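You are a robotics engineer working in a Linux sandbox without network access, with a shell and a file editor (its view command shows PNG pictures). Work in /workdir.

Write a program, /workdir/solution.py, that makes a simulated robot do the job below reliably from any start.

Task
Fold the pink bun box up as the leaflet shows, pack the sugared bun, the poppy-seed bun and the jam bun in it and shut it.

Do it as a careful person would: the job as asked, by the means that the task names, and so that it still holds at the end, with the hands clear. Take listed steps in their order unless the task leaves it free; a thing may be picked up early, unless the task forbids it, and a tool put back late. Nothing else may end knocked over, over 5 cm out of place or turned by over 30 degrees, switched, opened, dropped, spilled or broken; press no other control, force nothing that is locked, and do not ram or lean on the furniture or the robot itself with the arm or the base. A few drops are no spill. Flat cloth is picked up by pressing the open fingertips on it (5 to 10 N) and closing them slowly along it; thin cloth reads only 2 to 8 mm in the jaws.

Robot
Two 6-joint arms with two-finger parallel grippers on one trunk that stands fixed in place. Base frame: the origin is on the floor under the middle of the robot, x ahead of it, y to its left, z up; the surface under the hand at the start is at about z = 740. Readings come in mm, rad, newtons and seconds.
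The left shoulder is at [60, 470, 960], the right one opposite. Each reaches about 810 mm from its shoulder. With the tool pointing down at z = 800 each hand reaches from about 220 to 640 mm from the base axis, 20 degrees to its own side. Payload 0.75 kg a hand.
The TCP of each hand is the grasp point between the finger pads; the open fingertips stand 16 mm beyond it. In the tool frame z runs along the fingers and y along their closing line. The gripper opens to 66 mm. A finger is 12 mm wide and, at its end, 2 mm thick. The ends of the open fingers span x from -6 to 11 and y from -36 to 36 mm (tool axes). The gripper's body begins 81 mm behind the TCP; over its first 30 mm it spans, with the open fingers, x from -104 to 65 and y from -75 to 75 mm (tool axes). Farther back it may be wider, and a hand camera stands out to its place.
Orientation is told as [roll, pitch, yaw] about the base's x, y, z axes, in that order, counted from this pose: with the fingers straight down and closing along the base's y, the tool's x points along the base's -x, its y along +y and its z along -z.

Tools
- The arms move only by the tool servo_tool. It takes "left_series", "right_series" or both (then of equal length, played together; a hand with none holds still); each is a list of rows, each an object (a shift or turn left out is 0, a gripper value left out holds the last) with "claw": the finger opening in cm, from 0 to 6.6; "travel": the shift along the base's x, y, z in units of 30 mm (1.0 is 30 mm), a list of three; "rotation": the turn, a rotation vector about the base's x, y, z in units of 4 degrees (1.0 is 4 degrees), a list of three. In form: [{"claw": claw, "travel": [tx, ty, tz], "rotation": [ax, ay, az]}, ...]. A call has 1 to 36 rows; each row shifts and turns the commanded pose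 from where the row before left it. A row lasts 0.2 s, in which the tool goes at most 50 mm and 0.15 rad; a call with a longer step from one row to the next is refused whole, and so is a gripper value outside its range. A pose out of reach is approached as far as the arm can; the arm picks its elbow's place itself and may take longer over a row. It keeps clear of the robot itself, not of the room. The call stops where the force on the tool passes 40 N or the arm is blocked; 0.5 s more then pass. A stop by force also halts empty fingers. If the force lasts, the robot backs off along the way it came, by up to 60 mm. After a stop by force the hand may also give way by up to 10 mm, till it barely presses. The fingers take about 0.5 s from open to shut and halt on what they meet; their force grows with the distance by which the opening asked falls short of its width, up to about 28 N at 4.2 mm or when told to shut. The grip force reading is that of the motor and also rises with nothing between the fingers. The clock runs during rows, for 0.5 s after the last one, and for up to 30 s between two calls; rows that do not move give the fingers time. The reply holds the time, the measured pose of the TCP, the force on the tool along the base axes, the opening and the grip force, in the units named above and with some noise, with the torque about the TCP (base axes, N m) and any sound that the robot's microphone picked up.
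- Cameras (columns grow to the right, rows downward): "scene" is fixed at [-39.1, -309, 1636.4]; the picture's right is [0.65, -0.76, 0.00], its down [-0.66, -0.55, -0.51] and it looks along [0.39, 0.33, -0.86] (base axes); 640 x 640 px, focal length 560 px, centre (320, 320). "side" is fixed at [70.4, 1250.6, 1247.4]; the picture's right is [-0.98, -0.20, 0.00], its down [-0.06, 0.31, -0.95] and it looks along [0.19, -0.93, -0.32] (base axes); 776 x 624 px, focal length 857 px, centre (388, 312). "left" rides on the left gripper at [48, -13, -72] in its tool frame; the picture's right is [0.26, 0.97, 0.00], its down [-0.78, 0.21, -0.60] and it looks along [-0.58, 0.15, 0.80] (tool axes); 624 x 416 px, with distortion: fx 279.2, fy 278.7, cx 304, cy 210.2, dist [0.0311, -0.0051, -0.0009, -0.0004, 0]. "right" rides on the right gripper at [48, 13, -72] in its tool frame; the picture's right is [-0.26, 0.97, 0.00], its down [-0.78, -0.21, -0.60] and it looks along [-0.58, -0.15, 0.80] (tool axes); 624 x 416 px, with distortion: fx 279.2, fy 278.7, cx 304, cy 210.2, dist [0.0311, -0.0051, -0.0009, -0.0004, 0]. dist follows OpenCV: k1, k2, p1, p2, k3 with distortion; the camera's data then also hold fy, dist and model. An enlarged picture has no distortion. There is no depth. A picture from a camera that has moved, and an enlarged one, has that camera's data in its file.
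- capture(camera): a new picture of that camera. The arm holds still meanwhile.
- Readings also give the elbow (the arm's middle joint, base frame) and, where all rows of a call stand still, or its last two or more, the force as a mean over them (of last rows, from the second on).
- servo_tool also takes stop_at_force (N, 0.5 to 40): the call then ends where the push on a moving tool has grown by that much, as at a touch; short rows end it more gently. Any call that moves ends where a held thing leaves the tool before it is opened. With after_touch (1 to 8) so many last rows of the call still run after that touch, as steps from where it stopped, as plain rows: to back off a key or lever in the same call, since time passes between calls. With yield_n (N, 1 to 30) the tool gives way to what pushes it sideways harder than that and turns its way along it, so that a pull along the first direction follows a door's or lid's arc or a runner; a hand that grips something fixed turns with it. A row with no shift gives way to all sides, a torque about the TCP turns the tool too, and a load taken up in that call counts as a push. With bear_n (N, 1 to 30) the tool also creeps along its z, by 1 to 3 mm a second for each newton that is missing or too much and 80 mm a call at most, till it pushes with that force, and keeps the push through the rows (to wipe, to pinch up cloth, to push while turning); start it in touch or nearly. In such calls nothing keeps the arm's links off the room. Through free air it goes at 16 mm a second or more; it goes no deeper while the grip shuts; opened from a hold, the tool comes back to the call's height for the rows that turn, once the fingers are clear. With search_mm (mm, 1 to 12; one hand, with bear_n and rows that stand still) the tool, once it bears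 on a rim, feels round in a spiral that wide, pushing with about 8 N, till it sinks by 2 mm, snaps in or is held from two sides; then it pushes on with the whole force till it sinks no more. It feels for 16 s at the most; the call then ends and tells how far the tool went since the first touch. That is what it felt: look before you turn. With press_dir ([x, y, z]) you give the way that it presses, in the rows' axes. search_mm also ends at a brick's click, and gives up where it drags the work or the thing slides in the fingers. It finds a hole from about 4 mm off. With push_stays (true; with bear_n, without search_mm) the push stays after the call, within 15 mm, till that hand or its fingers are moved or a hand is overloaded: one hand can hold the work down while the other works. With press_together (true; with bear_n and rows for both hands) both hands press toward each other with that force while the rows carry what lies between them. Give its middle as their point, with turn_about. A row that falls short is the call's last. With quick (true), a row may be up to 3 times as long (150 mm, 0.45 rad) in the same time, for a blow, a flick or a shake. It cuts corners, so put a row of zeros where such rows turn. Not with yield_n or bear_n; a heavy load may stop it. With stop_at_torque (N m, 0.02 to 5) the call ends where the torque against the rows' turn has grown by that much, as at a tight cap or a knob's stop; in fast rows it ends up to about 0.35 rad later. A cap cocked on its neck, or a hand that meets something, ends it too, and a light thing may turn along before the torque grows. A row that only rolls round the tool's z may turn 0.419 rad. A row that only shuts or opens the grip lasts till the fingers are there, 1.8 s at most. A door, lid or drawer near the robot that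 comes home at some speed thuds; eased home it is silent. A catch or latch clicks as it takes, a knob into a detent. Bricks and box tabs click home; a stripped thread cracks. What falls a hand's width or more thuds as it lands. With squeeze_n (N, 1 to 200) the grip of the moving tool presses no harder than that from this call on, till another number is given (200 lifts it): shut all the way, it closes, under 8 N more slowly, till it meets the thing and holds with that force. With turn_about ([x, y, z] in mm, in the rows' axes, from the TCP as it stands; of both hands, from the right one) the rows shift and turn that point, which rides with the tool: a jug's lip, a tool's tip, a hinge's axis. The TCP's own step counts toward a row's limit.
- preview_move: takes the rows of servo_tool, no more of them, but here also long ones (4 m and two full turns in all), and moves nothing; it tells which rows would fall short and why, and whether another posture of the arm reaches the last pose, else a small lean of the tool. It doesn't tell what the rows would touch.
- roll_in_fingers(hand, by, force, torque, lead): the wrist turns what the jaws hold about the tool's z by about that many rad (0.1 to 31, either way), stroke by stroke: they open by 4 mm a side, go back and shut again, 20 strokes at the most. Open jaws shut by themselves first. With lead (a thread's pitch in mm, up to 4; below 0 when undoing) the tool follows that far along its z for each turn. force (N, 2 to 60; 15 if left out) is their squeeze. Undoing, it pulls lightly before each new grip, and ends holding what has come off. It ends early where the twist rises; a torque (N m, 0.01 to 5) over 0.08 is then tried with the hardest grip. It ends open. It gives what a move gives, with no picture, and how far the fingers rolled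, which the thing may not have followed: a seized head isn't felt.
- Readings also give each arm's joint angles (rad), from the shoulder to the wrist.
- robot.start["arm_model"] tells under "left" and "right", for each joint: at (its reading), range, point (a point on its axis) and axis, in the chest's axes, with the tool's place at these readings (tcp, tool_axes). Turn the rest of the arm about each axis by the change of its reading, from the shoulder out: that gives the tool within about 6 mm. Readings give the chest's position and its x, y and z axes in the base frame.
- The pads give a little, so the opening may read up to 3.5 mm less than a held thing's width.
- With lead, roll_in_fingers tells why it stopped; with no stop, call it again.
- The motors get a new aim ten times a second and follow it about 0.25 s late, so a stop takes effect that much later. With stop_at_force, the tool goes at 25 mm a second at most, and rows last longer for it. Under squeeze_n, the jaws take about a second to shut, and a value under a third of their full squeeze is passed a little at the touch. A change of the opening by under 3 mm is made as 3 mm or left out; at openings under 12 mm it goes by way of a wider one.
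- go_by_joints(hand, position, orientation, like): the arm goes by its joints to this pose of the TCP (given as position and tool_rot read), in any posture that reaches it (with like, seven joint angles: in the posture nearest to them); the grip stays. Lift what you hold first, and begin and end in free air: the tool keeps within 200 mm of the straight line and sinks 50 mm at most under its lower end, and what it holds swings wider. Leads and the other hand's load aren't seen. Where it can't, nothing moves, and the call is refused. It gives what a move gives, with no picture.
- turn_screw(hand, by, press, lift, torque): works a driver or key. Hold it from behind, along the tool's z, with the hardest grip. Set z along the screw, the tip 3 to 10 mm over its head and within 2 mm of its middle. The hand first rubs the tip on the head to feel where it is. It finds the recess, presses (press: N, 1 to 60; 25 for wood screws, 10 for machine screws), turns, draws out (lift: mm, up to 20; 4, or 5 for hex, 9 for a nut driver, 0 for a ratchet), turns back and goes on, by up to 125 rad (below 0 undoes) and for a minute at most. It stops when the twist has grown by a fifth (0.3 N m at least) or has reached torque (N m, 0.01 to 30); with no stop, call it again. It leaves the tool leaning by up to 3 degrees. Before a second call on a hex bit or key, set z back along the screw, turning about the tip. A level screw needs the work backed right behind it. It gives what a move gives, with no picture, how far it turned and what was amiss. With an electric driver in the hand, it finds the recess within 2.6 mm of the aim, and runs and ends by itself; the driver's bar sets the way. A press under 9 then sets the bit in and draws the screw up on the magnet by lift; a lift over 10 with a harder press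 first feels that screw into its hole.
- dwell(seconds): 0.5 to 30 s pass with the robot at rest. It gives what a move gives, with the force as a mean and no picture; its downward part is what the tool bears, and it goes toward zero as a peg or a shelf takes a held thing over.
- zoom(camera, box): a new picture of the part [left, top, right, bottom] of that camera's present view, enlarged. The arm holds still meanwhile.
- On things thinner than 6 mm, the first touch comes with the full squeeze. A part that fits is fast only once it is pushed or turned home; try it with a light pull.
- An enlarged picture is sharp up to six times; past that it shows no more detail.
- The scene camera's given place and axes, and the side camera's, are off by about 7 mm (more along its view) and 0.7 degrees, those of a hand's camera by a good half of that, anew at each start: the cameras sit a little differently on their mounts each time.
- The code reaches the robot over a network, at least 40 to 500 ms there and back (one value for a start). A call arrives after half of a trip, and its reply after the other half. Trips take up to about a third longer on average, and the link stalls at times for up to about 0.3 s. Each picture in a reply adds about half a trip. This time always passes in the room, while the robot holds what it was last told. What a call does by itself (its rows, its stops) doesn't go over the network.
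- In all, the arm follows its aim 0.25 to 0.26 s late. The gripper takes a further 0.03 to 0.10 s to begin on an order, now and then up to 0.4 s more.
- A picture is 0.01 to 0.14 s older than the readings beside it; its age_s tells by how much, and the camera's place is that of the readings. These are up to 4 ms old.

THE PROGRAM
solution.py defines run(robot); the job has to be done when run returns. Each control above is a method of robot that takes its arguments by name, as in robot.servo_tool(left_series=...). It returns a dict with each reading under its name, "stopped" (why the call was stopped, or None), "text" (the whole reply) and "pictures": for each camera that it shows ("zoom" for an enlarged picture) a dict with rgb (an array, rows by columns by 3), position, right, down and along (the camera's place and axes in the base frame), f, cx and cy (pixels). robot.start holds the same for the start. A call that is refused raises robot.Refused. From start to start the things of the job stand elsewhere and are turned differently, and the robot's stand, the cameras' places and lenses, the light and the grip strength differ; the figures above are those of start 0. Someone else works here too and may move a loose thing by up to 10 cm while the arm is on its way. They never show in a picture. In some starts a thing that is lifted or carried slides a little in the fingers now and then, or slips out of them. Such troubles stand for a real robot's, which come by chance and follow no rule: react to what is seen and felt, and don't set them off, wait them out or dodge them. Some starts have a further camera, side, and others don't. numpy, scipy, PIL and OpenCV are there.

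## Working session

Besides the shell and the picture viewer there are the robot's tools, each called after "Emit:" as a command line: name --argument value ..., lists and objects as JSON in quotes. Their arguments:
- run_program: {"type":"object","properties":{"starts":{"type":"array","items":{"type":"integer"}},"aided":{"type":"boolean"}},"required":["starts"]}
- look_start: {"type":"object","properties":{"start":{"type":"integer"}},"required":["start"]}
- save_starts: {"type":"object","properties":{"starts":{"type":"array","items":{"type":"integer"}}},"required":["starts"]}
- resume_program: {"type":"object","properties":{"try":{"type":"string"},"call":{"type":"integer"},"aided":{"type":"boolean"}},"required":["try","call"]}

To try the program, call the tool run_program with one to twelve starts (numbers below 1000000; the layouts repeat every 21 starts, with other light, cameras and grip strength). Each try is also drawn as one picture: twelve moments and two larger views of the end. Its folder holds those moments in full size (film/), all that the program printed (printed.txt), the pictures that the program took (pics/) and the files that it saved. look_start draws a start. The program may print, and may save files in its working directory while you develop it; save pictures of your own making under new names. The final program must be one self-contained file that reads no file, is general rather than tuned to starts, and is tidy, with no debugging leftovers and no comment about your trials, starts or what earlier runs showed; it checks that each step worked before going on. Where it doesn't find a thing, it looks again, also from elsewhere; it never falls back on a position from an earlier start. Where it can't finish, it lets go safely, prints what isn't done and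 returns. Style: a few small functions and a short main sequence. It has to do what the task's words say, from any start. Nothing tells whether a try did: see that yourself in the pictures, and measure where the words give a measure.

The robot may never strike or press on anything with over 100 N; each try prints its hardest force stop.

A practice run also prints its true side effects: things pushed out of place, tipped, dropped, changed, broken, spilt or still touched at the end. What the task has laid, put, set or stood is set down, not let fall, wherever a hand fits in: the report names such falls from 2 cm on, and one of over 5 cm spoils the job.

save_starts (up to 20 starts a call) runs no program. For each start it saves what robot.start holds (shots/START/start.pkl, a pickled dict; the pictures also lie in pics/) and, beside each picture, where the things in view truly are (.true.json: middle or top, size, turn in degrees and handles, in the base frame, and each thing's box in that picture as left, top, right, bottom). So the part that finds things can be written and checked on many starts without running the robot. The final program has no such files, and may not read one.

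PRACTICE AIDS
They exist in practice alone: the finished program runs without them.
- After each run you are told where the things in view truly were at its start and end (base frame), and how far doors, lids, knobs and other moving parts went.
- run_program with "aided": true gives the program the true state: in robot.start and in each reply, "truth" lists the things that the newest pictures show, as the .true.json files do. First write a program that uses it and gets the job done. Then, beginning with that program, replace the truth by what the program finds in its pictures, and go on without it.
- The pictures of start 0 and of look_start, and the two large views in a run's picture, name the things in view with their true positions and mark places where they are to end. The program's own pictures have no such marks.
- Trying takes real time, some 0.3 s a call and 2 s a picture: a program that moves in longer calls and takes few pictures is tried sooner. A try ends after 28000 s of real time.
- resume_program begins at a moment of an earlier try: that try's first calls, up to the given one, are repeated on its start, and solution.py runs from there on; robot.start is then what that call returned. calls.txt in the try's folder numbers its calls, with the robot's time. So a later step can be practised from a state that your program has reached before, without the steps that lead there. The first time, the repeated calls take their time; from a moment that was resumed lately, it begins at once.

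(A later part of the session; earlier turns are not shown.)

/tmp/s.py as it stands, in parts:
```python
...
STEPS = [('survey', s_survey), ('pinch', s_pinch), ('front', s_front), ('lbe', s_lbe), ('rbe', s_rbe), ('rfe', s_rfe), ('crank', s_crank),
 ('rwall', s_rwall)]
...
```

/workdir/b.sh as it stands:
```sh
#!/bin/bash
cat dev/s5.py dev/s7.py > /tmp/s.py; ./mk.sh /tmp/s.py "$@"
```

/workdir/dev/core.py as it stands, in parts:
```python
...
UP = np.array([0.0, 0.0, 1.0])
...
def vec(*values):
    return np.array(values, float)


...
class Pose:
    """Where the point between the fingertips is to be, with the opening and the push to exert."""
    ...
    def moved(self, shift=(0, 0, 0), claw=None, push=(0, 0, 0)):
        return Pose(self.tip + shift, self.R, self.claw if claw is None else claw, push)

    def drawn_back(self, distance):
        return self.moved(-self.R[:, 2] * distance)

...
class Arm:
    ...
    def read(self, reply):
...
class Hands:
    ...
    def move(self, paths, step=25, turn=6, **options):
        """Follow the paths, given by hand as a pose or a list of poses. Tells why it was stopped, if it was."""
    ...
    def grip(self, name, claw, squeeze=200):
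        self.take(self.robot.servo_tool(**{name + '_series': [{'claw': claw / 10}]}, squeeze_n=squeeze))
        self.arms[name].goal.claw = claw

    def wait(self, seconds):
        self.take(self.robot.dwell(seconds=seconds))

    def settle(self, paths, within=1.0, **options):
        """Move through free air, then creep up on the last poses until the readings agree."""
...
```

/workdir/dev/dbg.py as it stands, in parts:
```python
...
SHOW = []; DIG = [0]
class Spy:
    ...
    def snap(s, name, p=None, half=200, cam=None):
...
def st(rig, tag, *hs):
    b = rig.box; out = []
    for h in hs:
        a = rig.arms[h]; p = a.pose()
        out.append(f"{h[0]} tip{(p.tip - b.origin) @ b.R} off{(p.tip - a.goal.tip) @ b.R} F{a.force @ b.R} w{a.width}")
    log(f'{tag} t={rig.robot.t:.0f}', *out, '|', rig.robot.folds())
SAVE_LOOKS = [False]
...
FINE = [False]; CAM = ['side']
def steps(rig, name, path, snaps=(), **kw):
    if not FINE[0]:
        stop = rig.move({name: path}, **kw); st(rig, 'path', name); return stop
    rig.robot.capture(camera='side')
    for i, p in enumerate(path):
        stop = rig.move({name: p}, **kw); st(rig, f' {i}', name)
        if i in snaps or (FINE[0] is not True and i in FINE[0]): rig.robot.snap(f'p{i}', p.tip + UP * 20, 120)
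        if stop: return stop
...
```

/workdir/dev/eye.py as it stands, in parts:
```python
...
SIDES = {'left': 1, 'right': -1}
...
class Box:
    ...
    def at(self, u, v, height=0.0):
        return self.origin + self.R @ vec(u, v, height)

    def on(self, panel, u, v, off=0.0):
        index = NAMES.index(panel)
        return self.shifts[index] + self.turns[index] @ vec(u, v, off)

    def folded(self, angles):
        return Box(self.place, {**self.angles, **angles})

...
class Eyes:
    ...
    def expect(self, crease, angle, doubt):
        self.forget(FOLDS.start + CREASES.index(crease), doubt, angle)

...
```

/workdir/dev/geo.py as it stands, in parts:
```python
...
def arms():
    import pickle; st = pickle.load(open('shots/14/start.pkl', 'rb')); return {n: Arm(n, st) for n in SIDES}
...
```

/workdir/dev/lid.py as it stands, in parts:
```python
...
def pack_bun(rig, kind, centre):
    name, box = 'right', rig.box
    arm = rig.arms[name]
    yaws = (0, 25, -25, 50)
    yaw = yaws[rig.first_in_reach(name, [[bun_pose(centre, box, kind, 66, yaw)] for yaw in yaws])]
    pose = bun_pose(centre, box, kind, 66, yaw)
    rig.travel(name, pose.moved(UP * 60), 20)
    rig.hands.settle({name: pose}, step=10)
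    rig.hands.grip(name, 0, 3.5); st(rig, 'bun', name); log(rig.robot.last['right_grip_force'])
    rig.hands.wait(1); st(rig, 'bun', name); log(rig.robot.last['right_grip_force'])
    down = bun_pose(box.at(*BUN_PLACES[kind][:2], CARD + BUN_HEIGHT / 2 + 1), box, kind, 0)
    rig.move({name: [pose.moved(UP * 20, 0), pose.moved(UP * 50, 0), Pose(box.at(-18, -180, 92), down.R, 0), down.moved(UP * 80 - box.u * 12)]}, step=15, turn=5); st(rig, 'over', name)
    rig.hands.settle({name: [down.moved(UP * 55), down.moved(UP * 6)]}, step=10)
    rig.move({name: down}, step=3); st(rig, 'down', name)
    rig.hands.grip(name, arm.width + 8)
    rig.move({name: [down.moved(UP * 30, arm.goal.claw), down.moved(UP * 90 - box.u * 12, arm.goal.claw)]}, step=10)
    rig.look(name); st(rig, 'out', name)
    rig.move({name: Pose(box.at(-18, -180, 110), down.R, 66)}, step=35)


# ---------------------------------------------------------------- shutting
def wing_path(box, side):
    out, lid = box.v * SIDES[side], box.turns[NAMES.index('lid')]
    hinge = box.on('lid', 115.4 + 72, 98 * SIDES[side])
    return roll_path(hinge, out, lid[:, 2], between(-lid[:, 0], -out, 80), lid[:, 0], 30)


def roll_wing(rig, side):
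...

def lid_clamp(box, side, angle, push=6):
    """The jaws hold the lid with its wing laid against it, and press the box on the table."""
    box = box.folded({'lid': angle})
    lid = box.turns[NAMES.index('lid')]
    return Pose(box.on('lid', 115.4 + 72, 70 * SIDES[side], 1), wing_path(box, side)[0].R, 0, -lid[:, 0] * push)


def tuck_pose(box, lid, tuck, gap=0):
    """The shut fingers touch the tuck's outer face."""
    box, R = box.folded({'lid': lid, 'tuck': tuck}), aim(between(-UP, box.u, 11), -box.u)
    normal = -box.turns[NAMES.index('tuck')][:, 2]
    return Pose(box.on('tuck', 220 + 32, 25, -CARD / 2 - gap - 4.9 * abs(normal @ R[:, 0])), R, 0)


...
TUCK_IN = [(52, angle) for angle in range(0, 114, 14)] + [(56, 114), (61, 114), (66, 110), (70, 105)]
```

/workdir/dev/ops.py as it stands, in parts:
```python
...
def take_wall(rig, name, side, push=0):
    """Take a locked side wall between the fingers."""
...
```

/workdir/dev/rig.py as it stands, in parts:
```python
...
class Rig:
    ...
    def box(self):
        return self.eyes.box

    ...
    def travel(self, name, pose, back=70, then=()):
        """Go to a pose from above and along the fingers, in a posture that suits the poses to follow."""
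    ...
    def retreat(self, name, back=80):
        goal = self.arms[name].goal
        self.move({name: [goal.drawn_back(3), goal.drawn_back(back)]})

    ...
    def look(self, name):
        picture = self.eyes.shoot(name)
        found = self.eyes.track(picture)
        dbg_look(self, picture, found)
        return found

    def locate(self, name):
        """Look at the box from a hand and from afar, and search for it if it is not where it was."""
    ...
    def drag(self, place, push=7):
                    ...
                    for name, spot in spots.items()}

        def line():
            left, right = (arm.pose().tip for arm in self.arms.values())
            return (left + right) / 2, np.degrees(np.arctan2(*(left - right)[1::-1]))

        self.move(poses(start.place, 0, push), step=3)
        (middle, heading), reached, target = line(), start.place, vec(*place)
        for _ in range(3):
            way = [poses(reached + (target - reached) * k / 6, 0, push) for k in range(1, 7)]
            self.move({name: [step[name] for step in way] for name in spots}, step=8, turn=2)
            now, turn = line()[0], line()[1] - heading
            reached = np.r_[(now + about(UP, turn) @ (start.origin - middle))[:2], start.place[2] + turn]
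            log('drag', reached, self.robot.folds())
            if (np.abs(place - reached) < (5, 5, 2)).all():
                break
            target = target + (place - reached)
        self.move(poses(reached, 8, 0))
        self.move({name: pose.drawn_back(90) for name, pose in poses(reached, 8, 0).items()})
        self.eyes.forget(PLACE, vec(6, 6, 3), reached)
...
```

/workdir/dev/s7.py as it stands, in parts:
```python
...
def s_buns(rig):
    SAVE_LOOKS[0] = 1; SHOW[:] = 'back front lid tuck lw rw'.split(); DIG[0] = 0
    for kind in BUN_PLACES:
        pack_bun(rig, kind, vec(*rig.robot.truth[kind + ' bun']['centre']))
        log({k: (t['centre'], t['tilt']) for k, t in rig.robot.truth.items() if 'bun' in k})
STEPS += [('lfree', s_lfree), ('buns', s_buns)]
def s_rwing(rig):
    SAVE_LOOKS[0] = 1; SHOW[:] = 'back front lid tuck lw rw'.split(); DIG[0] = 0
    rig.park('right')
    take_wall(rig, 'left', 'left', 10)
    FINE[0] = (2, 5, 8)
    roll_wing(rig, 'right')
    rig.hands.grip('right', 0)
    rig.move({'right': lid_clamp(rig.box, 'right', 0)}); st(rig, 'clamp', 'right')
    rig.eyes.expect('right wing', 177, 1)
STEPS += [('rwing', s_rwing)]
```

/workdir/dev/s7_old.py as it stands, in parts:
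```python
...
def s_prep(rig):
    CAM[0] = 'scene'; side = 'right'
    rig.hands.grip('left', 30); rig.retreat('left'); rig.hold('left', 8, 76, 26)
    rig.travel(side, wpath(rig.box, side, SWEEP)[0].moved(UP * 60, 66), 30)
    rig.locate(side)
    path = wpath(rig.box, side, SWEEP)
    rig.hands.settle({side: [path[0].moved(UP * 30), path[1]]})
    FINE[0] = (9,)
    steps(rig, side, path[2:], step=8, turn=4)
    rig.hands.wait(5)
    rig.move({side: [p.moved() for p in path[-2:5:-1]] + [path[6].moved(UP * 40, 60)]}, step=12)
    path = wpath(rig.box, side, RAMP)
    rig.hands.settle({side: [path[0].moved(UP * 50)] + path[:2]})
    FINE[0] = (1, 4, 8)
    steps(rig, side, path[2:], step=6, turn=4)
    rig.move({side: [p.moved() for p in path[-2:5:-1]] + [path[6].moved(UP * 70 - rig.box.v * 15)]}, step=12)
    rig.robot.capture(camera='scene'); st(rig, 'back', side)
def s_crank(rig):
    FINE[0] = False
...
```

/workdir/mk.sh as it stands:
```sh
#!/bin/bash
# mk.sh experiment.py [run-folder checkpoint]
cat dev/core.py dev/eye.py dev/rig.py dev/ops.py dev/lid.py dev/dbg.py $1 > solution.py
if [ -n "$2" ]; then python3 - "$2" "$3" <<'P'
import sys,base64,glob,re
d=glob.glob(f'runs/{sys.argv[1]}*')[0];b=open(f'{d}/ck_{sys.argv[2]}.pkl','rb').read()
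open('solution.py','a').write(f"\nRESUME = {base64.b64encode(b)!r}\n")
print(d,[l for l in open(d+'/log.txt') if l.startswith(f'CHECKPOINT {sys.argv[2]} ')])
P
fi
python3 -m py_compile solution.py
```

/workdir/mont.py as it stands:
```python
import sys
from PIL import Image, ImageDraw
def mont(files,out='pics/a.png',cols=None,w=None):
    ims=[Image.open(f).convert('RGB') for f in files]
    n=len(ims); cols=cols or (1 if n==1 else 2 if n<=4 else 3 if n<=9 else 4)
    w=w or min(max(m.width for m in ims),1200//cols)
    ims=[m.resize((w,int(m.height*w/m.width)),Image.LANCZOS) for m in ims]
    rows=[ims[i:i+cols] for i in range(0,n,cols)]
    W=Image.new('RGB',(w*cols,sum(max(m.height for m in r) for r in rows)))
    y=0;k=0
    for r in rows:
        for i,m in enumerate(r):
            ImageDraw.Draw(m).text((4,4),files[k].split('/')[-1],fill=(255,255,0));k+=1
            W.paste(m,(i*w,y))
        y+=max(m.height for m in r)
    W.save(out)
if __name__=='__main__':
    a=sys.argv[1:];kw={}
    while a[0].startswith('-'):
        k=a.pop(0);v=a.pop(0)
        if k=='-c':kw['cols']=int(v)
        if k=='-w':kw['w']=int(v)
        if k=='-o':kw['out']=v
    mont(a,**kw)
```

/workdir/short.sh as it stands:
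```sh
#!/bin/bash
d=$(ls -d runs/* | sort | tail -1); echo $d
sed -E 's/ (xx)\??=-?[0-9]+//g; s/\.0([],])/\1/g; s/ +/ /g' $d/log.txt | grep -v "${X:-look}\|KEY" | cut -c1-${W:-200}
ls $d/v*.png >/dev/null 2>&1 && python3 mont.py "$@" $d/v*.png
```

View /workdir/pics/a.png

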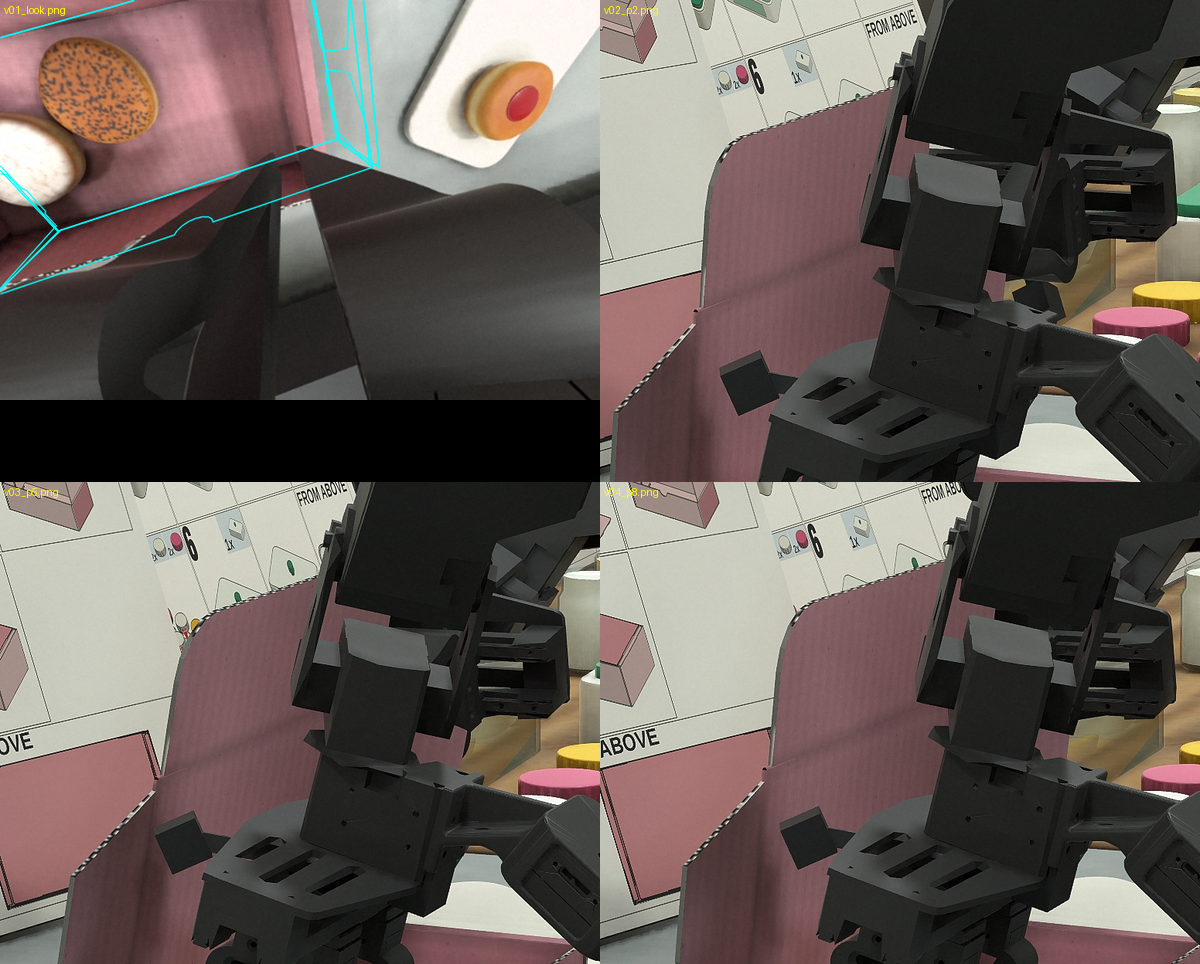

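```bash
cd /workdir && python3 - <<'E'
s=open('dev/lid.py').read()
s=s.replace("""    rig.move({name: [pose.moved(UP * 20, 0), pose.moved(UP * 50, 0), Pose(box.at(-18, -180, 92), down.R, 0), down.moved(UP * 80 - box.u * 12)]}, step=15, turn=5); st(rig, 'over', name)
""","""    if rig.move({name: [pose.moved(UP * 20, 0), pose.moved(UP * 50, 0), Pose(box.at(-18, -180, 92), down.R, 0), down.moved(UP * 80 - box.u * 12)]}, step=15, turn=5):
        rig.hands.grip(name, 66)
        return False
    st(rig, 'over', name)
""")
s=s.replace("""down.R, 66)}, step=35)
""","""down.R, 66)}, step=35)
    return True
""")
s=s.replace('''def lid_clamp(box, side, angle, push=6):''','''def clamp_lid(rig, side):
    """Take the upright lid between the fingers, past its flat wing, and press the box on the table."""
    def pose(claw):
        return Pose(rig.box.on('lid', 115.4 + 84, 80 * SIDES[side]), wing_path(rig.box, side)[0].R, claw)

    rig.travel(side, pose(50).drawn_back(85), 20, wing_path(rig.box, side))
    rig.locate(side)
    rig.hands.settle({side: pose(40)})
    rig.hands.grip(side, 0)
    rig.move({side: pose(0).moved(push=-UP * 10)}); st(rig, 'lid held', side)


def lid_clamp(box, side, angle, push=6):''')
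open('dev/lid.py','w').write(s)
s=open('dev/s7.py').read()
s=s.replace("""        pack_bun(rig, kind, vec(*rig.robot.truth[kind + ' bun']['centre']))
""","""        for _ in range(3):
            if pack_bun(rig, kind, vec(*rig.robot.truth[kind + ' bun']['centre'])): break
            rig.robot.capture(camera='right')
""")
s=s.replace("take_wall(rig, 'left', 'left', 10)\n    FINE[0] = (2, 5, 8)","clamp_lid(rig, 'left')\n    FINE[0] = (2, 5, 8); CAM[0] = 'scene'")
open('dev/s7.py','w').write(s)
E
./b.sh 075 lfree
```

```text
runs/075_start10 ['CHECKPOINT lfree 464\n']
```

Emit:
resume_program --try "075_start10" --call 464 --aided true

```text
start 10: the program ran to its end; ended at 969 s after 110 calls; force stops 0; side effects: bb box lid is still touched; bb box right dust is still touched; picture: runs/077_start10/film.png
truly, at the start (base frame, mm): pink bun box middle [320.0, 189.0, 741.0], turned -112.0 degrees; sugared bun middle [425.0, -267.0, 762.0], turned -126.0 degrees; pink bun box inside top [324.0, 188.0, 742.0], turned -112.0 degrees; poppy-seed bun middle [357.0, -216.0, 762.0], turned -57.0 degrees; jam bun middle [289.0, -165.0, 762.0], turned 14.0 degrees; bun platter middle [357.0, -216.0, 745.0], turned 54.0 degrees; pink bun box right inner wall middle [244.0, 1.0, 741.0], turned to 0.0 degrees (shut 90.0, open 0.0); pink bun box right outer wall middle [269.0, 62.0, 741.0], turned to -0.0 degrees (shut 90.0, open 0.0); pink bun box right front ear middle [196.0, 102.0, 741.0], turned to -0.0 degrees (shut 90.0, open 0.0); pink bun box right wall top middle [256.0, 31.0, 741.0], turned to 0.0 degrees (shut 90.0, open 0.0); pink bun box right back ear middle [349.0, 40.0, 741.0], turned to 0.0 degrees (shut 90.0, open 0.0);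 pink bun box front wall middle [242.0, 221.0, 741.0], turned to 0.0 degrees (shut 90.0, open 0.0); pink bun box right lid wing middle [432.0, 14.0, 741.0], turned to 0.0 degrees (shut 90.0, open 0.0); pink bun box back wall middle [399.0, 157.0, 741.0], turned to -0.0 degrees (shut 90.0, open 0.0); pink bun box lid middle [476.0, 126.0, 741.0], turned to -0.0 degrees (shut 90.0, open 0.0); pink bun box left front ear middle [291.0, 338.0, 741.0], turned to -0.0 degrees (shut 90.0, open 0.0)
truly, at the end (base frame, mm): pink bun box middle [344.0, 63.0, 741.0], turned -94.0 degrees; jam bun middle [335.0, 2.0, 754.0], turned 13.0 degrees; pink bun box right lid wing middle [384.0, -59.0, 857.0], turned to 16.7 degrees (shut 90.0, open 0.0); pink bun box left lid wing middle [408.0, 180.0, 856.0], turned to 0.3 degrees (shut 90.0, open 0.0); pink bun box lid middle [399.0, 60.0, 855.0], turned to -1.6 degrees (shut 90.0, open 0.0); pink bun box right wall top middle [337.0, -40.0, 803.0], turned to 94.6 degrees (shut 90.0, open 0.0); pink bun box tuck flap middle [401.0, 59.0, 936.0], turned to -0.0 degrees (shut 90.0, open 0.0); pink bun box left wall top middle [352.0, 167.0, 803.0], turned to 86.1 degrees (shut 90.0, open 0.0); pink bun box right inner wall middle [337.0, -37.0, 772.0], turned to 85.0 degrees (shut 90.0, open 0.0); pink bun box right outer wall middle [337.0, -42.0, 772.0], turned to 89.6 degrees (shut 90.0, open 0.0); pink bun box left outer wall middle [352.0, 169.0, 772.0], turned to 89.6 degrees (shut 90.0, open 0.0); pink bun box back wall middle [398.0, 60.0, 772.0], turned to 90.0 degrees (shut 90.0, open 0.0); pink bun box front wall middle [291.0, 67.0, 772.0], turned to 90.6 degrees (shut 90.0, open 0.0); bun platter middle [357.0, -216.0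, 745.0], turned 53.0 degrees; bun box leaflet middle [698.0, -169.0, 883.0], turned -107.0 degrees; steamer leaflet middle [764.0, 410.0, 883.0], turned -90.0 degrees
truly, parts that move: pink bun box right inner wall turns from 90 (shut) to 0 (open) degrees: 0 at the start, 0 to 85 on the way, 85 at the end; pink bun box right outer wall turns from 90 (shut) to 0 (open) degrees: -0 at the start, -0 to 89.6 on the way, 89.6 at the end; pink bun box right front ear turns from 90 (shut) to 0 (open) degrees: -0 at the start, -0 to 89.5 on the way, 89.5 at the end; pink bun box right wall top turns from 90 (shut) to 0 (open) degrees: 0 at the start, 0 to 95 on the way, 94.6 at the end; pink bun box right back ear turns from 90 (shut) to 0 (open) degrees: 0 at the start, 0 to 89.6 on the way, 89.6 at the end; pink bun box front wall turns from 90 (shut) to 0 (open) degrees: 0 at the start, 0 to 90.8 on the way, 90.6 at the end; pink bun box right lid wing turns from 90 (shut) to 0 (open) degrees: 0 at the start, 0 to 23.6 on the way, 16.7 at the end; pink bun box back wall turns from 90 (shut) to 0 (open) degrees: -0 at the start, -0 to 90.2 on the way, 90 at the end
```

```bash
cd /workdir && X="look\|^[0-9]\|^{" W=200 ./short.sh
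```

```text
runs/077_start10
== buns
bun t=808 r tip[ 68.8 -317.1 20.7] off[-0.2 1.8 0.6] F[-1.3 -0.3 -0.3] w48.4 | [349, 52, 741] -1 t0 front?=91 back?=89
bun t=810 r tip[ 69.5 -318. 20.6] off[0.5 0.8 0.6] F[-0.4 -0.2 -0.1] w46.2 | [349, 52, 741] -1 t0 front?=91 back?=89
over t=817 r tip[-17.5 56.6 96.3] off[0.3 2.2 3.4] F[1.4 2.6 0.7] w46.0 | [349, 52, 741] -1 t0 front=91 back=89
down t=826 r tip[-5.2 52.3 10.7] off[ 0.6 -2.2 -2.1] F[ 2.8 5. -1.5] w46.2 | [349, 52, 741] -1 t0 front=91 back=89
out t=830 r tip[-17.3 55.1 106.5] off[1.8 3.1 3.6] F[-5.6 -9.9 0.5] w54.0 | [349, 52, 741] -1 t0 front=91 back=89
bun t=845 r tip[ 5.3 -268.7 20.7] off[0.1 0.7 0.7] F[-0. 0.5 -0.1] w47.6 | [349, 52, 741] -1 t0 front=91 back=89
bun t=847 r tip[ 6.2 -268.9 21. ] off[1.1 0.5 0.9] F[0.5 0.7 0.1] w45.0 | [349, 52, 741] -1 t0 front=91 back=89
over t=853 r tip[ 5. -0.6 95.6] off[ 2.4 -0.6 2.7] F[-1.7 -4.2 0.4] w44.8 | [349, 52, 741] -1 t0 front=91 back=89
down t=862 r tip[13.9 -1.6 12.6] off[-0.6 -1.6 -0.3] F[-2.7 -5.2 -0.6] w44.8 | [349, 52, 741] -1 t0 front=91 back=89
out t=866 r tip[ 3. -1. 101.] off[ 0.4 -0.7 -1.9] F[4.5 7.8 0. ] w52.8 | [349, 52, 741] -1 t0 front=91 back=89
bun t=886 r tip[ -62.2 -219. 19.7] off[ 0. 0.2 -0.3] F[-0.2 0.4 -0.3] w48.2 | [349, 52, 741] -1 t0 front=91 back=89
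bun t=887 r tip[ -62.3 -218.7 19.5] off[-0.1 0.6 -0.5] F[ 0.5 1.4 -0.1] w47.2 | [349, 52, 741] -1 t0 front=91 back=89
over t=892 r tip[-16.7 -55. 95.1] off[ 1.1 -0.5 2.3] F[-2. -5. -0.2] w47.2 | [349, 52, 741] -1 t0 front=91 back=89
down t=901 r tip[ -6.2 -54.6 11.9] off[-0.3 -0.2 -1. ] F[-1. -1.8 -1.3] w47.2 | [349, 52, 741] -1 t0 front=91 back=89
out t=906 r tip[-15.6 -54. 104.4] off[2.2 0.4 1.5] F[ 1.6 5.1 -0.1] w55.2 | [351, 59, 741] -1 t0 front=91 back=89
CHEAT place [351. 59. -1.] [351.7 53.8 -0.1]
TRUE [351, 59, 741] -1 t0 front=91 back=89
CHECKPOINT buns 529
== rwing
lid held t=933 l tip[ 56.3 80.4 146.9] off[-1.1 0.4 0.2] F[-1.6 -0.2 9.6] w1.0 | [351, 59, 741] 0 t0 front=91 back=90 lid=-1
 0 t=952 r tip[ 70.4 -126.3 135.3] off[ 1.4 -0.2 0.9] F[ 1.9 1. -1.5] w3.8 | [351, 59, 741] 0 t0 front?=91 back=90 lid=-1
 1 t=953 r tip[ 66.3 -129.8 136.3] off[ 5. -2.3 1.7] F[ 0.6 -0. -0.4] w18.6 | [350, 60, 741] -1 t0 front?=91 back=90 lid=-1 rw=9
 2 t=954 r tip[ 61.5 -124.3 135.7] off[ 7.3 -3.3 0.8] F[ 3.1 -0.3 -1.5] w33.6 | [349, 60, 741] -1 t0 front?=91 back?=90 lid=-1 rw=21
 3 t=956 r tip[ 60.6 -115.6 135.7] off[10.8 -7.3 0.8] F[ 0.4 -1.7 0. ] w41.8 | [349, 60, 741] -1 t0 front=91 back=90 lid=-1 rw=24
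 4 t=958 r tip[ 60.9 -100.8 135.2] off[11.7 -8. 0.2] F[ 1.5 -1.5 -0.1] w44.4 | [349, 60, 741] -1 t0 front=91 back=90 lid=-2 rw=20
 5 t=960 r tip[ 60.2 -88.1 135.8] off[10.7 -7.3 0.8] F[ 1.7 -2.3 -1. ] w34.0 | [349, 60, 741] -1 t0 front=91 back=90 lid=-2 rw=20
 6 t=962 r tip[ 61.3 -77.7 136.5] off[ 9.7 -4.3 1.6] F[ 2. -1.1 -0.9] w23.8 | [349, 60, 741] -1 t0 front=91 back=90 lid=-2 rw=17
 7 t=963 r tip[ 60.1 -72.3 135.1] off[ 6.3 -2.5 0.3] F[-0.6 -0.9 1.1] w13.4 | [349, 60, 741] -1 t0 front=91 back=90 lid=-2 rw=17
 8 t=964 r tip[ 59.9 -70.5 134.1] off[ 4.8 -1.8 -0.7] F[ 0.2 -0.3 -1.5] w8.6 | [349, 60, 741] -1 t0 front=91 back=90 lid=-2 rw=12
clamp t=967 r tip[ 58.9 -72.5 129. ] off[ 3.1 -2.5 -5.7] F[1.6 0.2 0.6] w0.0 | [349, 60, 741] -1 t0 front=91 back=90 lid=-2 rw=15
CHEAT right wing 16.6 177
CHEAT place [344. 64. -4.] [350.7 59.2 0.1]
TRUE [344, 64, 741] -4 t0 front=91 back=90 lid=-2 rw=17
CHECKPOINT rwing 574
```

View /workdir/pics/a.png

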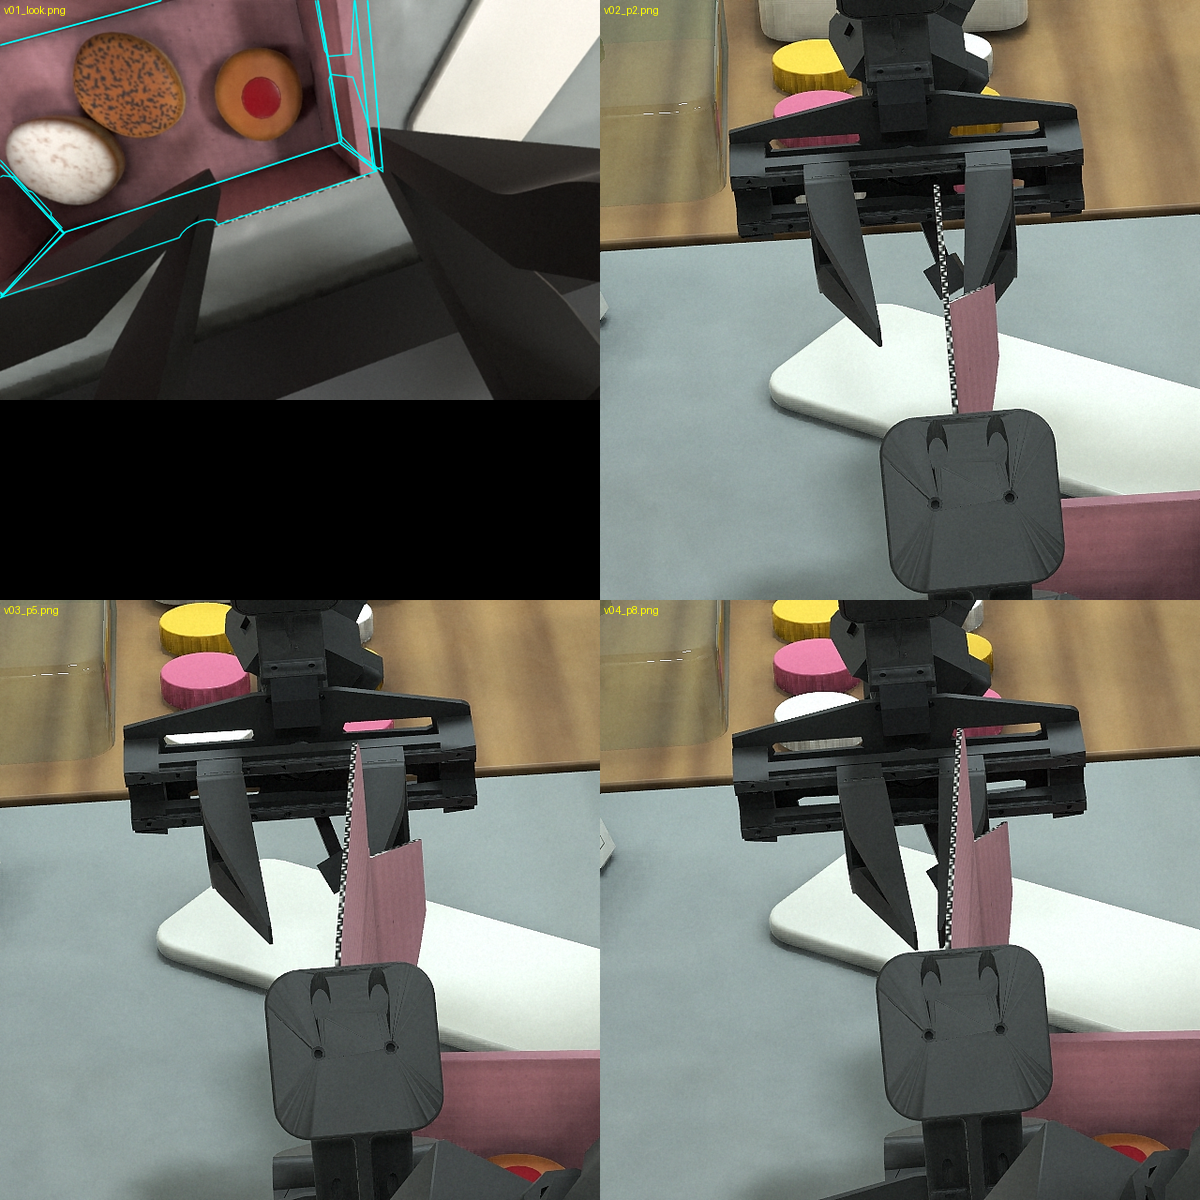

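```bash
cd /workdir && python3 - <<'E'
s=open('dev/lid.py').read()
s=s.replace("lid[:, 0], 30)","lid[:, 0], 42)")
s=s.replace("""    def pose(claw):
        return Pose(rig.box.on('lid', 115.4 + 84, 80 * SIDES[side]), wing_path(rig.box, side)[0].R, claw)
""","""    def pose(claw, angle=0):
        box = rig.box.folded({'lid': angle})
        return Pose(box.on('lid', 115.4 + 84, 76 * SIDES[side]), wing_path(box, side)[0].R, claw)
""")
s=s.replace("""    rig.move({side: pose(0).moved(push=-UP * 10)}); st(rig, 'lid held', side)""","""    rig.move({side: [pose(0).moved(push=-UP * 10), pose(0, LEAN).moved(push=-UP * 10)]}, step=5); st(rig, 'lid held', side)
    rig.eyes.expect('lid', LEAN, 3)""")
s=s.replace("def clamp_lid","LEAN = -10\ndef clamp_lid")
open('dev/lid.py','w').write(s)
s=open('dev/dbg.py').read()
s=s.replace("rig.robot.snap(f'p{i}', p.tip + UP * 20, 120)","rig.robot.snap(f'p{i}', p.tip + UP * 20, 120); rig.robot.capture(camera='scene')")
s=s.replace("    rig.robot.capture(camera='side')\n    for i, p","    rig.robot.capture(camera='scene')\n    for i, p")
open('dev/dbg.py','w').write(s)
s=open('dev/s7.py').read()
s=s.replace("FINE[0] = (2, 5, 8); CAM[0] = 'scene'","FINE[0] = (3,); CAM[0] = 'scene'")
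open('dev/s7.py','w').write(s)
E
./b.sh 077 buns
```

```text
runs/077_start10 ['CHECKPOINT buns 529\n']
```

Emit:
resume_program --try "077_start10" --call 529 --aided true

```text
start 10: the program ran to its end; ended at 973 s after 47 calls; force stops 0; side effects: bb box lid is still touched; bb box right dust is still touched; picture: runs/078_start10/film.png
truly, at the start (base frame, mm): pink bun box middle [320.0, 189.0, 741.0], turned -112.0 degrees; sugared bun middle [425.0, -267.0, 762.0], turned -126.0 degrees; pink bun box inside top [324.0, 188.0, 742.0], turned -112.0 degrees; poppy-seed bun middle [357.0, -216.0, 762.0], turned -57.0 degrees; jam bun middle [289.0, -165.0, 762.0], turned 14.0 degrees; bun platter middle [357.0, -216.0, 745.0], turned 54.0 degrees; pink bun box right inner wall middle [244.0, 1.0, 741.0], turned to 0.0 degrees (shut 90.0, open 0.0); pink bun box right outer wall middle [269.0, 62.0, 741.0], turned to -0.0 degrees (shut 90.0, open 0.0); pink bun box right front ear middle [196.0, 102.0, 741.0], turned to -0.0 degrees (shut 90.0, open 0.0); pink bun box right wall top middle [256.0, 31.0, 741.0], turned to 0.0 degrees (shut 90.0, open 0.0); pink bun box right back ear middle [349.0, 40.0, 741.0], turned to 0.0 degrees (shut 90.0, open 0.0); pink bun box front wall middle [242.0, 221.0, 741.0], turned to 0.0 degrees (shut 90.0, open 0.0); pink bun box right lid wing middle [432.0, 14.0, 741.0], turned to 0.0 degrees (shut 90.0, open 0.0); pink bun box back wall middle [399.0, 157.0, 741.0], turned to -0.0 degrees (shut 90.0, open 0.0); pink bun box lid middle [476.0, 126.0, 741.0], turned to -0.0 degrees (shut 90.0, open 0.0); pink bun box left front ear middle [291.0, 338.0, 741.0], turned to -0.0 degrees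 (shut 90.0, open 0.0)
truly, at the end (base frame, mm): pink bun box middle [343.0, 48.0, 741.0], turned -93.0 degrees; jam bun middle [340.0, -8.0, 754.0], turned 12.0 degrees; pink bun box right lid wing middle [397.0, -30.0, 856.0], turned to 172.0 degrees (shut 90.0, open 0.0); pink bun box left lid wing middle [410.0, 165.0, 856.0], turned to 0.3 degrees (shut 90.0, open 0.0); pink bun box lid middle [404.0, 44.0, 855.0], turned to -5.8 degrees (shut 90.0, open 0.0); pink bun box tuck flap middle [413.0, 44.0, 935.0], turned to -0.0 degrees (shut 90.0, open 0.0); pink bun box right wall top middle [338.0, -56.0, 803.0], turned to 94.5 degrees (shut 90.0, open 0.0); pink bun box left wall top middle [349.0, 151.0, 803.0], turned to 86.0 degrees (shut 90.0, open 0.0); pink bun box right back ear middle [368.0, -57.0, 771.0], turned to 89.6 degrees (shut 90.0, open 0.0); pink bun box back wall middle [397.0, 45.0, 772.0], turned to 89.3 degrees (shut 90.0, open 0.0); pink bun box right inner wall middle [338.0, -53.0, 772.0], turned to 85.0 degrees (shut 90.0, open 0.0); pink bun box right outer wall middle [338.0, -58.0, 772.0], turned to 89.6 degrees (shut 90.0, open 0.0); pink bun box left inner wall middle [349.0, 148.0, 773.0], turned to 93.3 degrees (shut 90.0, open 0.0); pink bun box left outer wall middle [349.0, 153.0, 772.0], turned to 89.6 degrees (shut 90.0, open 0.0); pink bun box front wall middle [290.0, 50.0, 772.0], turned to 90.6 degrees (shut 90.0, open 0.0); bun platter middle [357.0, -216.0, 745.0], turned 53.0 degrees
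truly, parts that move: pink bun box right inner wall turns from 90 (shut) to 0 (open) degrees: 0 at the start, 0 to 85 on the way, 85 at the end; pink bun box right outer wall turns from 90 (shut) to 0 (open) degrees: -0 at the start, -0 to 89.6 on the way, 89.6 at the end; pink bun box right front ear turns from 90 (shut) to 0 (open) degrees: -0 at the start, -0 to 89.5 on the way, 89.5 at the end; pink bun box right wall top turns from 90 (shut) to 0 (open) degrees: 0 at the start, 0 to 95 on the way, 94.5 at the end; pink bun box right back ear turns from 90 (shut) to 0 (open) degrees: 0 at the start, 0 to 89.6 on the way, 89.6 at the end; pink bun box front wall turns from 90 (shut) to 0 (open) degrees: 0 at the start, 0 to 90.8 on the way, 90.6 at the end; pink bun box right lid wing turns from 90 (shut) to 0 (open) degrees: 0 at the start, 0 to 172 on the way, 172 at the end; pink bun box back wall turns from 90 (shut) to 0 (open) degrees: -0 at the start, -0 to 89.7 on the way, 89.3 at the end
```

```bash
cd /workdir && X="zzz" W=200 ./short.sh
```

```text
runs/078_start10
== rwing
 look left True 85 / 108 [349.1 58.7 -0.1] front=91 back=89 lbe=90 lfe=90 lo=90 lt=90 li=90 rbe=90 rfe=90 ro=89 rt=95 ri=89
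lid held t=935 l tip[ 73.8 76. 145.3] off[1.9 0. 0.2] F[ 0.6 -1. 8.5] w1.0 | [349, 52, 743] 0 t2 front=91 back=90 lid=-9
 look right True 43 / 51 [350.1 57.2 0. ] front=91 back=89 lid=-11 lbe=90 lfe=90 lo=90 lt=90 li=90 rbe=90 rfe=90 ro=89 rt=95 ri=89
 0 t=957 r tip[ 85. -136.5 129.8] off[-0.3 1. -0.1] F[ 0.7 1.1 -2. ] w2.2 | [349, 52, 742] 0 t2 front?=91 back=89 lid=-9
 1 t=958 r tip[ 75.7 -140.3 132.7] off[ 2.1 -1. 0.3] F[ 2.9 0.8 -1.4] w21.6 | [347, 53, 743] -1 t2 front?=91 back=89 lid=-9 rw=10
 2 t=960 r tip[ 69.4 -134.4 134.4] off[ 5.5 -4.2 -0.2] F[ 1.6 -1.3 -1.9] w41.2 | [346, 54, 743] -2 t2 front?=91 back=89 lid=-9 rw=27
 3 t=961 r tip[ 62.8 -113.8 137.3] off[ 5. -1.5 1.4] F[ 3.3 -0.2 -1.4] w53.8 | [346, 54, 742] -2 t2 front=91 back=89 lid=-9 rw=68
 4 t=964 r tip[ 61.2 -92.2 136.1] off[ 4.3 -1.5 0. ] F[-1.5 -1.7 -0.6] w53.8 | [346, 54, 742] -1 t2 front=91 back=89 lid=-9 rw=108
 5 t=965 r tip[ 58.4 -72.9 135.7] off[ 0.1 1. -0.1] F[-3.3 -2.6 0.9] w44.8 | [347, 53, 743] -1 t2 front=91 back=89 lid=-9 rw=134
 6 t=967 r tip[ 63. -62.1 135.9] off[1.3 1.5 0.9] F[-0.3 0.4 0.9] w31.0 | [347, 53, 743] -1 t2 front=91 back=89 lid=-9 rw=154
 7 t=968 r tip[ 65.2 -57.1 133.9] off[ 0. 1.5 -0.3] F[-2.8 -2. 0.1] w18.0 | [347, 53, 743] -1 t2 front=91 back=89 lid=-9 rw=166
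 8 t=969 r tip[ 67. -55. 134.1] off[-0.2 2. 0.3] F[ 0.5 0.6 -0.5] w11.2 | [348, 53, 743] 0 t2 front=91 back=89 lid=-8 rw=172
clamp t=972 r tip[ 51.2 -63.2 134.5] off[-4.3 6.8 -0.3] F[1.8 7.3 4. ] w7.6 | [343, 48, 741] -3 t0 front=91 back=89 lid=-6 rw=172
CHEAT lid -5.8 -11
CHEAT left top 86.0 90
CHEAT right wing 172.0 177
CHEAT place [343. 48. -3.] [350.1 57.2 0. ]
TRUE [343, 48, 741] -3 t0 front=91 back=89 lid=-6 rw=172
CHECKPOINT rwing 576
```

```bash
cd /workdir && python3 - <<'E'
s=open('dev/lid.py').read()
s=s.replace("115.4 + 84, 76 * SIDES[side]","115.4 + 86, 81 * SIDES[side]").replace("LEAN = -10","LEAN = -6")
s=s.replace("115.4 + 72, 70 * SIDES[side], 1)","115.4 + 72, 57 * SIDES[side], 2)")
open('dev/lid.py','w').write(s)
s=open('dev/s7.py').read()
s=s.replace("FINE[0] = (3,); CAM[0] = 'scene'","FINE[0] = False; CAM[0] = 'scene'")
s=s.replace("lid_clamp(rig.box, 'right', 0)","lid_clamp(rig.box, 'right', LEAN, 10)").replace("'right wing', 177, 1","'right wing', 172, 2")
s+='''
def s_lwing(rig):
    SAVE_LOOKS[0] = 1; SHOW[:] = 'back front lid tuck lw rw'.split(); DIG[0] = 0
    rig.move({'left': rig.arms['left'].goal.moved()}); rig.hands.grip('left', 40); rig.retreat('left', 85)
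    FINE[0] = True
    roll_wing(rig, 'left')
    rig.hands.wait(4)
    goal = rig.arms['left'].goal
    rig.move({'left': [goal.moved(-rig.box.u * 15, 50), goal.moved(-rig.box.u * 24 + rig.box.v * 20, 66), goal.moved(-rig.box.u * 24 + rig.box.v * 90, 66)]}, step=10)
    rig.eyes.expect('left wing', 92, 6); rig.look('left'); st(rig, 'lw', 'left')
def s_tuck(rig):
    SAVE_LOOKS[0] = 1; SHOW[:] = 'back front lid tuck lw rw'.split(); DIG[0] = 0
    box = rig.box; FINE[0] = True
    steps(rig, 'right', [lid_clamp(box, 'right', a) for a in (10, 25, 40, 52)], step=8, turn=4)
    rig.eyes.expect('lid', 52, 3)
    path = [tuck_pose(box, *row) for row in TUCK_IN]
    rig.travel('left', tuck_pose(box, 52, 0, 25).moved(UP * 20), 20, path)
    rig.locate('left'); box = rig.box
    rig.robot.capture(camera='scene')
    for i, row in enumerate(TUCK_IN):
        rig.move({'left': tuck_pose(box, *row), 'right': lid_clamp(box, 'right', row[0])}, step=8, turn=4); st(rig, f'{row}', 'left', 'right')
        if i in (8, 10, 12): rig.robot.snap(f't{i}', box.at(-30, 0, 80), 150, 'side'); rig.robot.capture(camera='scene')
STEPS += [('lwing', s_lwing), ('tuck', s_tuck)]
'''
open('dev/s7.py','w').write(s)
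E
./b.sh 077 buns
```

```text
runs/077_start10 ['CHECKPOINT buns 529\n']
```

Emit:
resume_program --try "077_start10" --call 529 --aided true

```text
start 10: the program ran to its end; ended at 1053 s after 103 calls; force stops 0; side effects: bb box lid is still touched; bb box flap is still touched; bb box right dust is still touched; bb box right roll is still touched; picture: runs/079_start10/film.png
truly, at the start (base frame, mm): pink bun box middle [320.0, 189.0, 741.0], turned -112.0 degrees; sugared bun middle [425.0, -267.0, 762.0], turned -126.0 degrees; pink bun box inside top [324.0, 188.0, 742.0], turned -112.0 degrees; poppy-seed bun middle [357.0, -216.0, 762.0], turned -57.0 degrees; jam bun middle [289.0, -165.0, 762.0], turned 14.0 degrees; bun platter middle [357.0, -216.0, 745.0], turned 54.0 degrees; pink bun box right inner wall middle [244.0, 1.0, 741.0], turned to 0.0 degrees (shut 90.0, open 0.0); pink bun box right outer wall middle [269.0, 62.0, 741.0], turned to -0.0 degrees (shut 90.0, open 0.0); pink bun box right front ear middle [196.0, 102.0, 741.0], turned to -0.0 degrees (shut 90.0, open 0.0); pink bun box right wall top middle [256.0, 31.0, 741.0], turned to 0.0 degrees (shut 90.0, open 0.0); pink bun box right back ear middle [349.0, 40.0, 741.0], turned to 0.0 degrees (shut 90.0, open 0.0); pink bun box front wall middle [242.0, 221.0, 741.0], turned to 0.0 degrees (shut 90.0, open 0.0); pink bun box right lid wing middle [432.0, 14.0, 741.0], turned to 0.0 degrees (shut 90.0, open 0.0); pink bun box back wall middle [399.0, 157.0, 741.0], turned to -0.0 degrees (shut 90.0, open 0.0); pink bun box lid middle [476.0, 126.0, 741.0], turned to -0.0 degrees (shut 90.0, open 0.0); pink bun box left front ear middle [291.0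, 338.0, 741.0], turned to -0.0 degrees (shut 90.0, open 0.0)
truly, at the end (base frame, mm): pink bun box middle [402.0, 17.0, 744.0], turned -103.0 degrees; poppy-seed bun middle [421.0, 17.0, 758.0], turned -72.0 degrees; jam bun middle [387.0, -35.0, 756.0], turned 1.0 degrees; pink bun box right lid wing middle [385.0, -55.0, 827.0], turned to 172.1 degrees (shut 90.0, open 0.0); pink bun box tuck flap middle [337.0, 32.0, 831.0], turned to 67.3 degrees (shut 90.0, open 0.0); pink bun box right wall top middle [377.0, -82.0, 805.0], turned to 94.1 degrees (shut 90.0, open 0.0); pink bun box lid middle [403.0, 17.0, 829.0], turned to 62.3 degrees (shut 90.0, open 0.0); pink bun box right outer wall middle [378.0, -85.0, 775.0], turned to 90.2 degrees (shut 90.0, open 0.0); pink bun box front wall middle [349.0, 29.0, 772.0], turned to 90.4 degrees (shut 90.0, open 0.0); pink bun box left lid wing middle [414.0, 111.0, 809.0], turned to 99.5 degrees (shut 90.0, open 0.0); pink bun box left front ear middle [395.0, 125.0, 771.0], turned to 89.5 degrees (shut 90.0, open 0.0); pink bun box back wall middle [452.0, 6.0, 778.0], turned to 91.2 degrees (shut 90.0, open 0.0); pink bun box left wall top middle [422.0, 119.0, 806.0], turned to 85.8 degrees (shut 90.0, open 0.0); pink bun box left inner wall middle [423.0, 116.0, 776.0], turned to 93.6 degrees (shut 90.0, open 0.0); pink bun box left outer wall middle [424.0, 121.0, 775.0], turned to 89.6 degrees (shut 90.0, open 0.0); bun platter middle [357.0, -216.0, 745.0], turned 53.0 degrees
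truly, parts that move: pink bun box right inner wall turns from 90 (shut) to 0 (open) degrees: 0 at the start, 0 to 85.2 on the way, 85.2 at the end; pink bun box right outer wall turns from 90 (shut) to 0 (open) degrees: -0 at the start, -0 to 90.2 on the way, 90.2 at the end; pink bun box right front ear turns from 90 (shut) to 0 (open) degrees: -0 at the start, -0 to 89.5 on the way, 89.5 at the end; pink bun box right wall top turns from 90 (shut) to 0 (open) degrees: 0 at the start, 0 to 94.9 on the way, 94.1 at the end; pink bun box right back ear turns from 90 (shut) to 0 (open) degrees: 0 at the start, 0 to 89.7 on the way, 89.7 at the end; pink bun box front wall turns from 90 (shut) to 0 (open) degrees: 0 at the start, 0 to 90.7 on the way, 90.4 at the end; pink bun box right lid wing turns from 90 (shut) to 0 (open) degrees: 0 at the start, 0 to 172.1 on the way, 172.1 at the end; pink bun box back wall turns from 90 (shut) to 0 (open) degrees: -0 at the start, -0 to 91.2 on the way, 91.2 at the end
```

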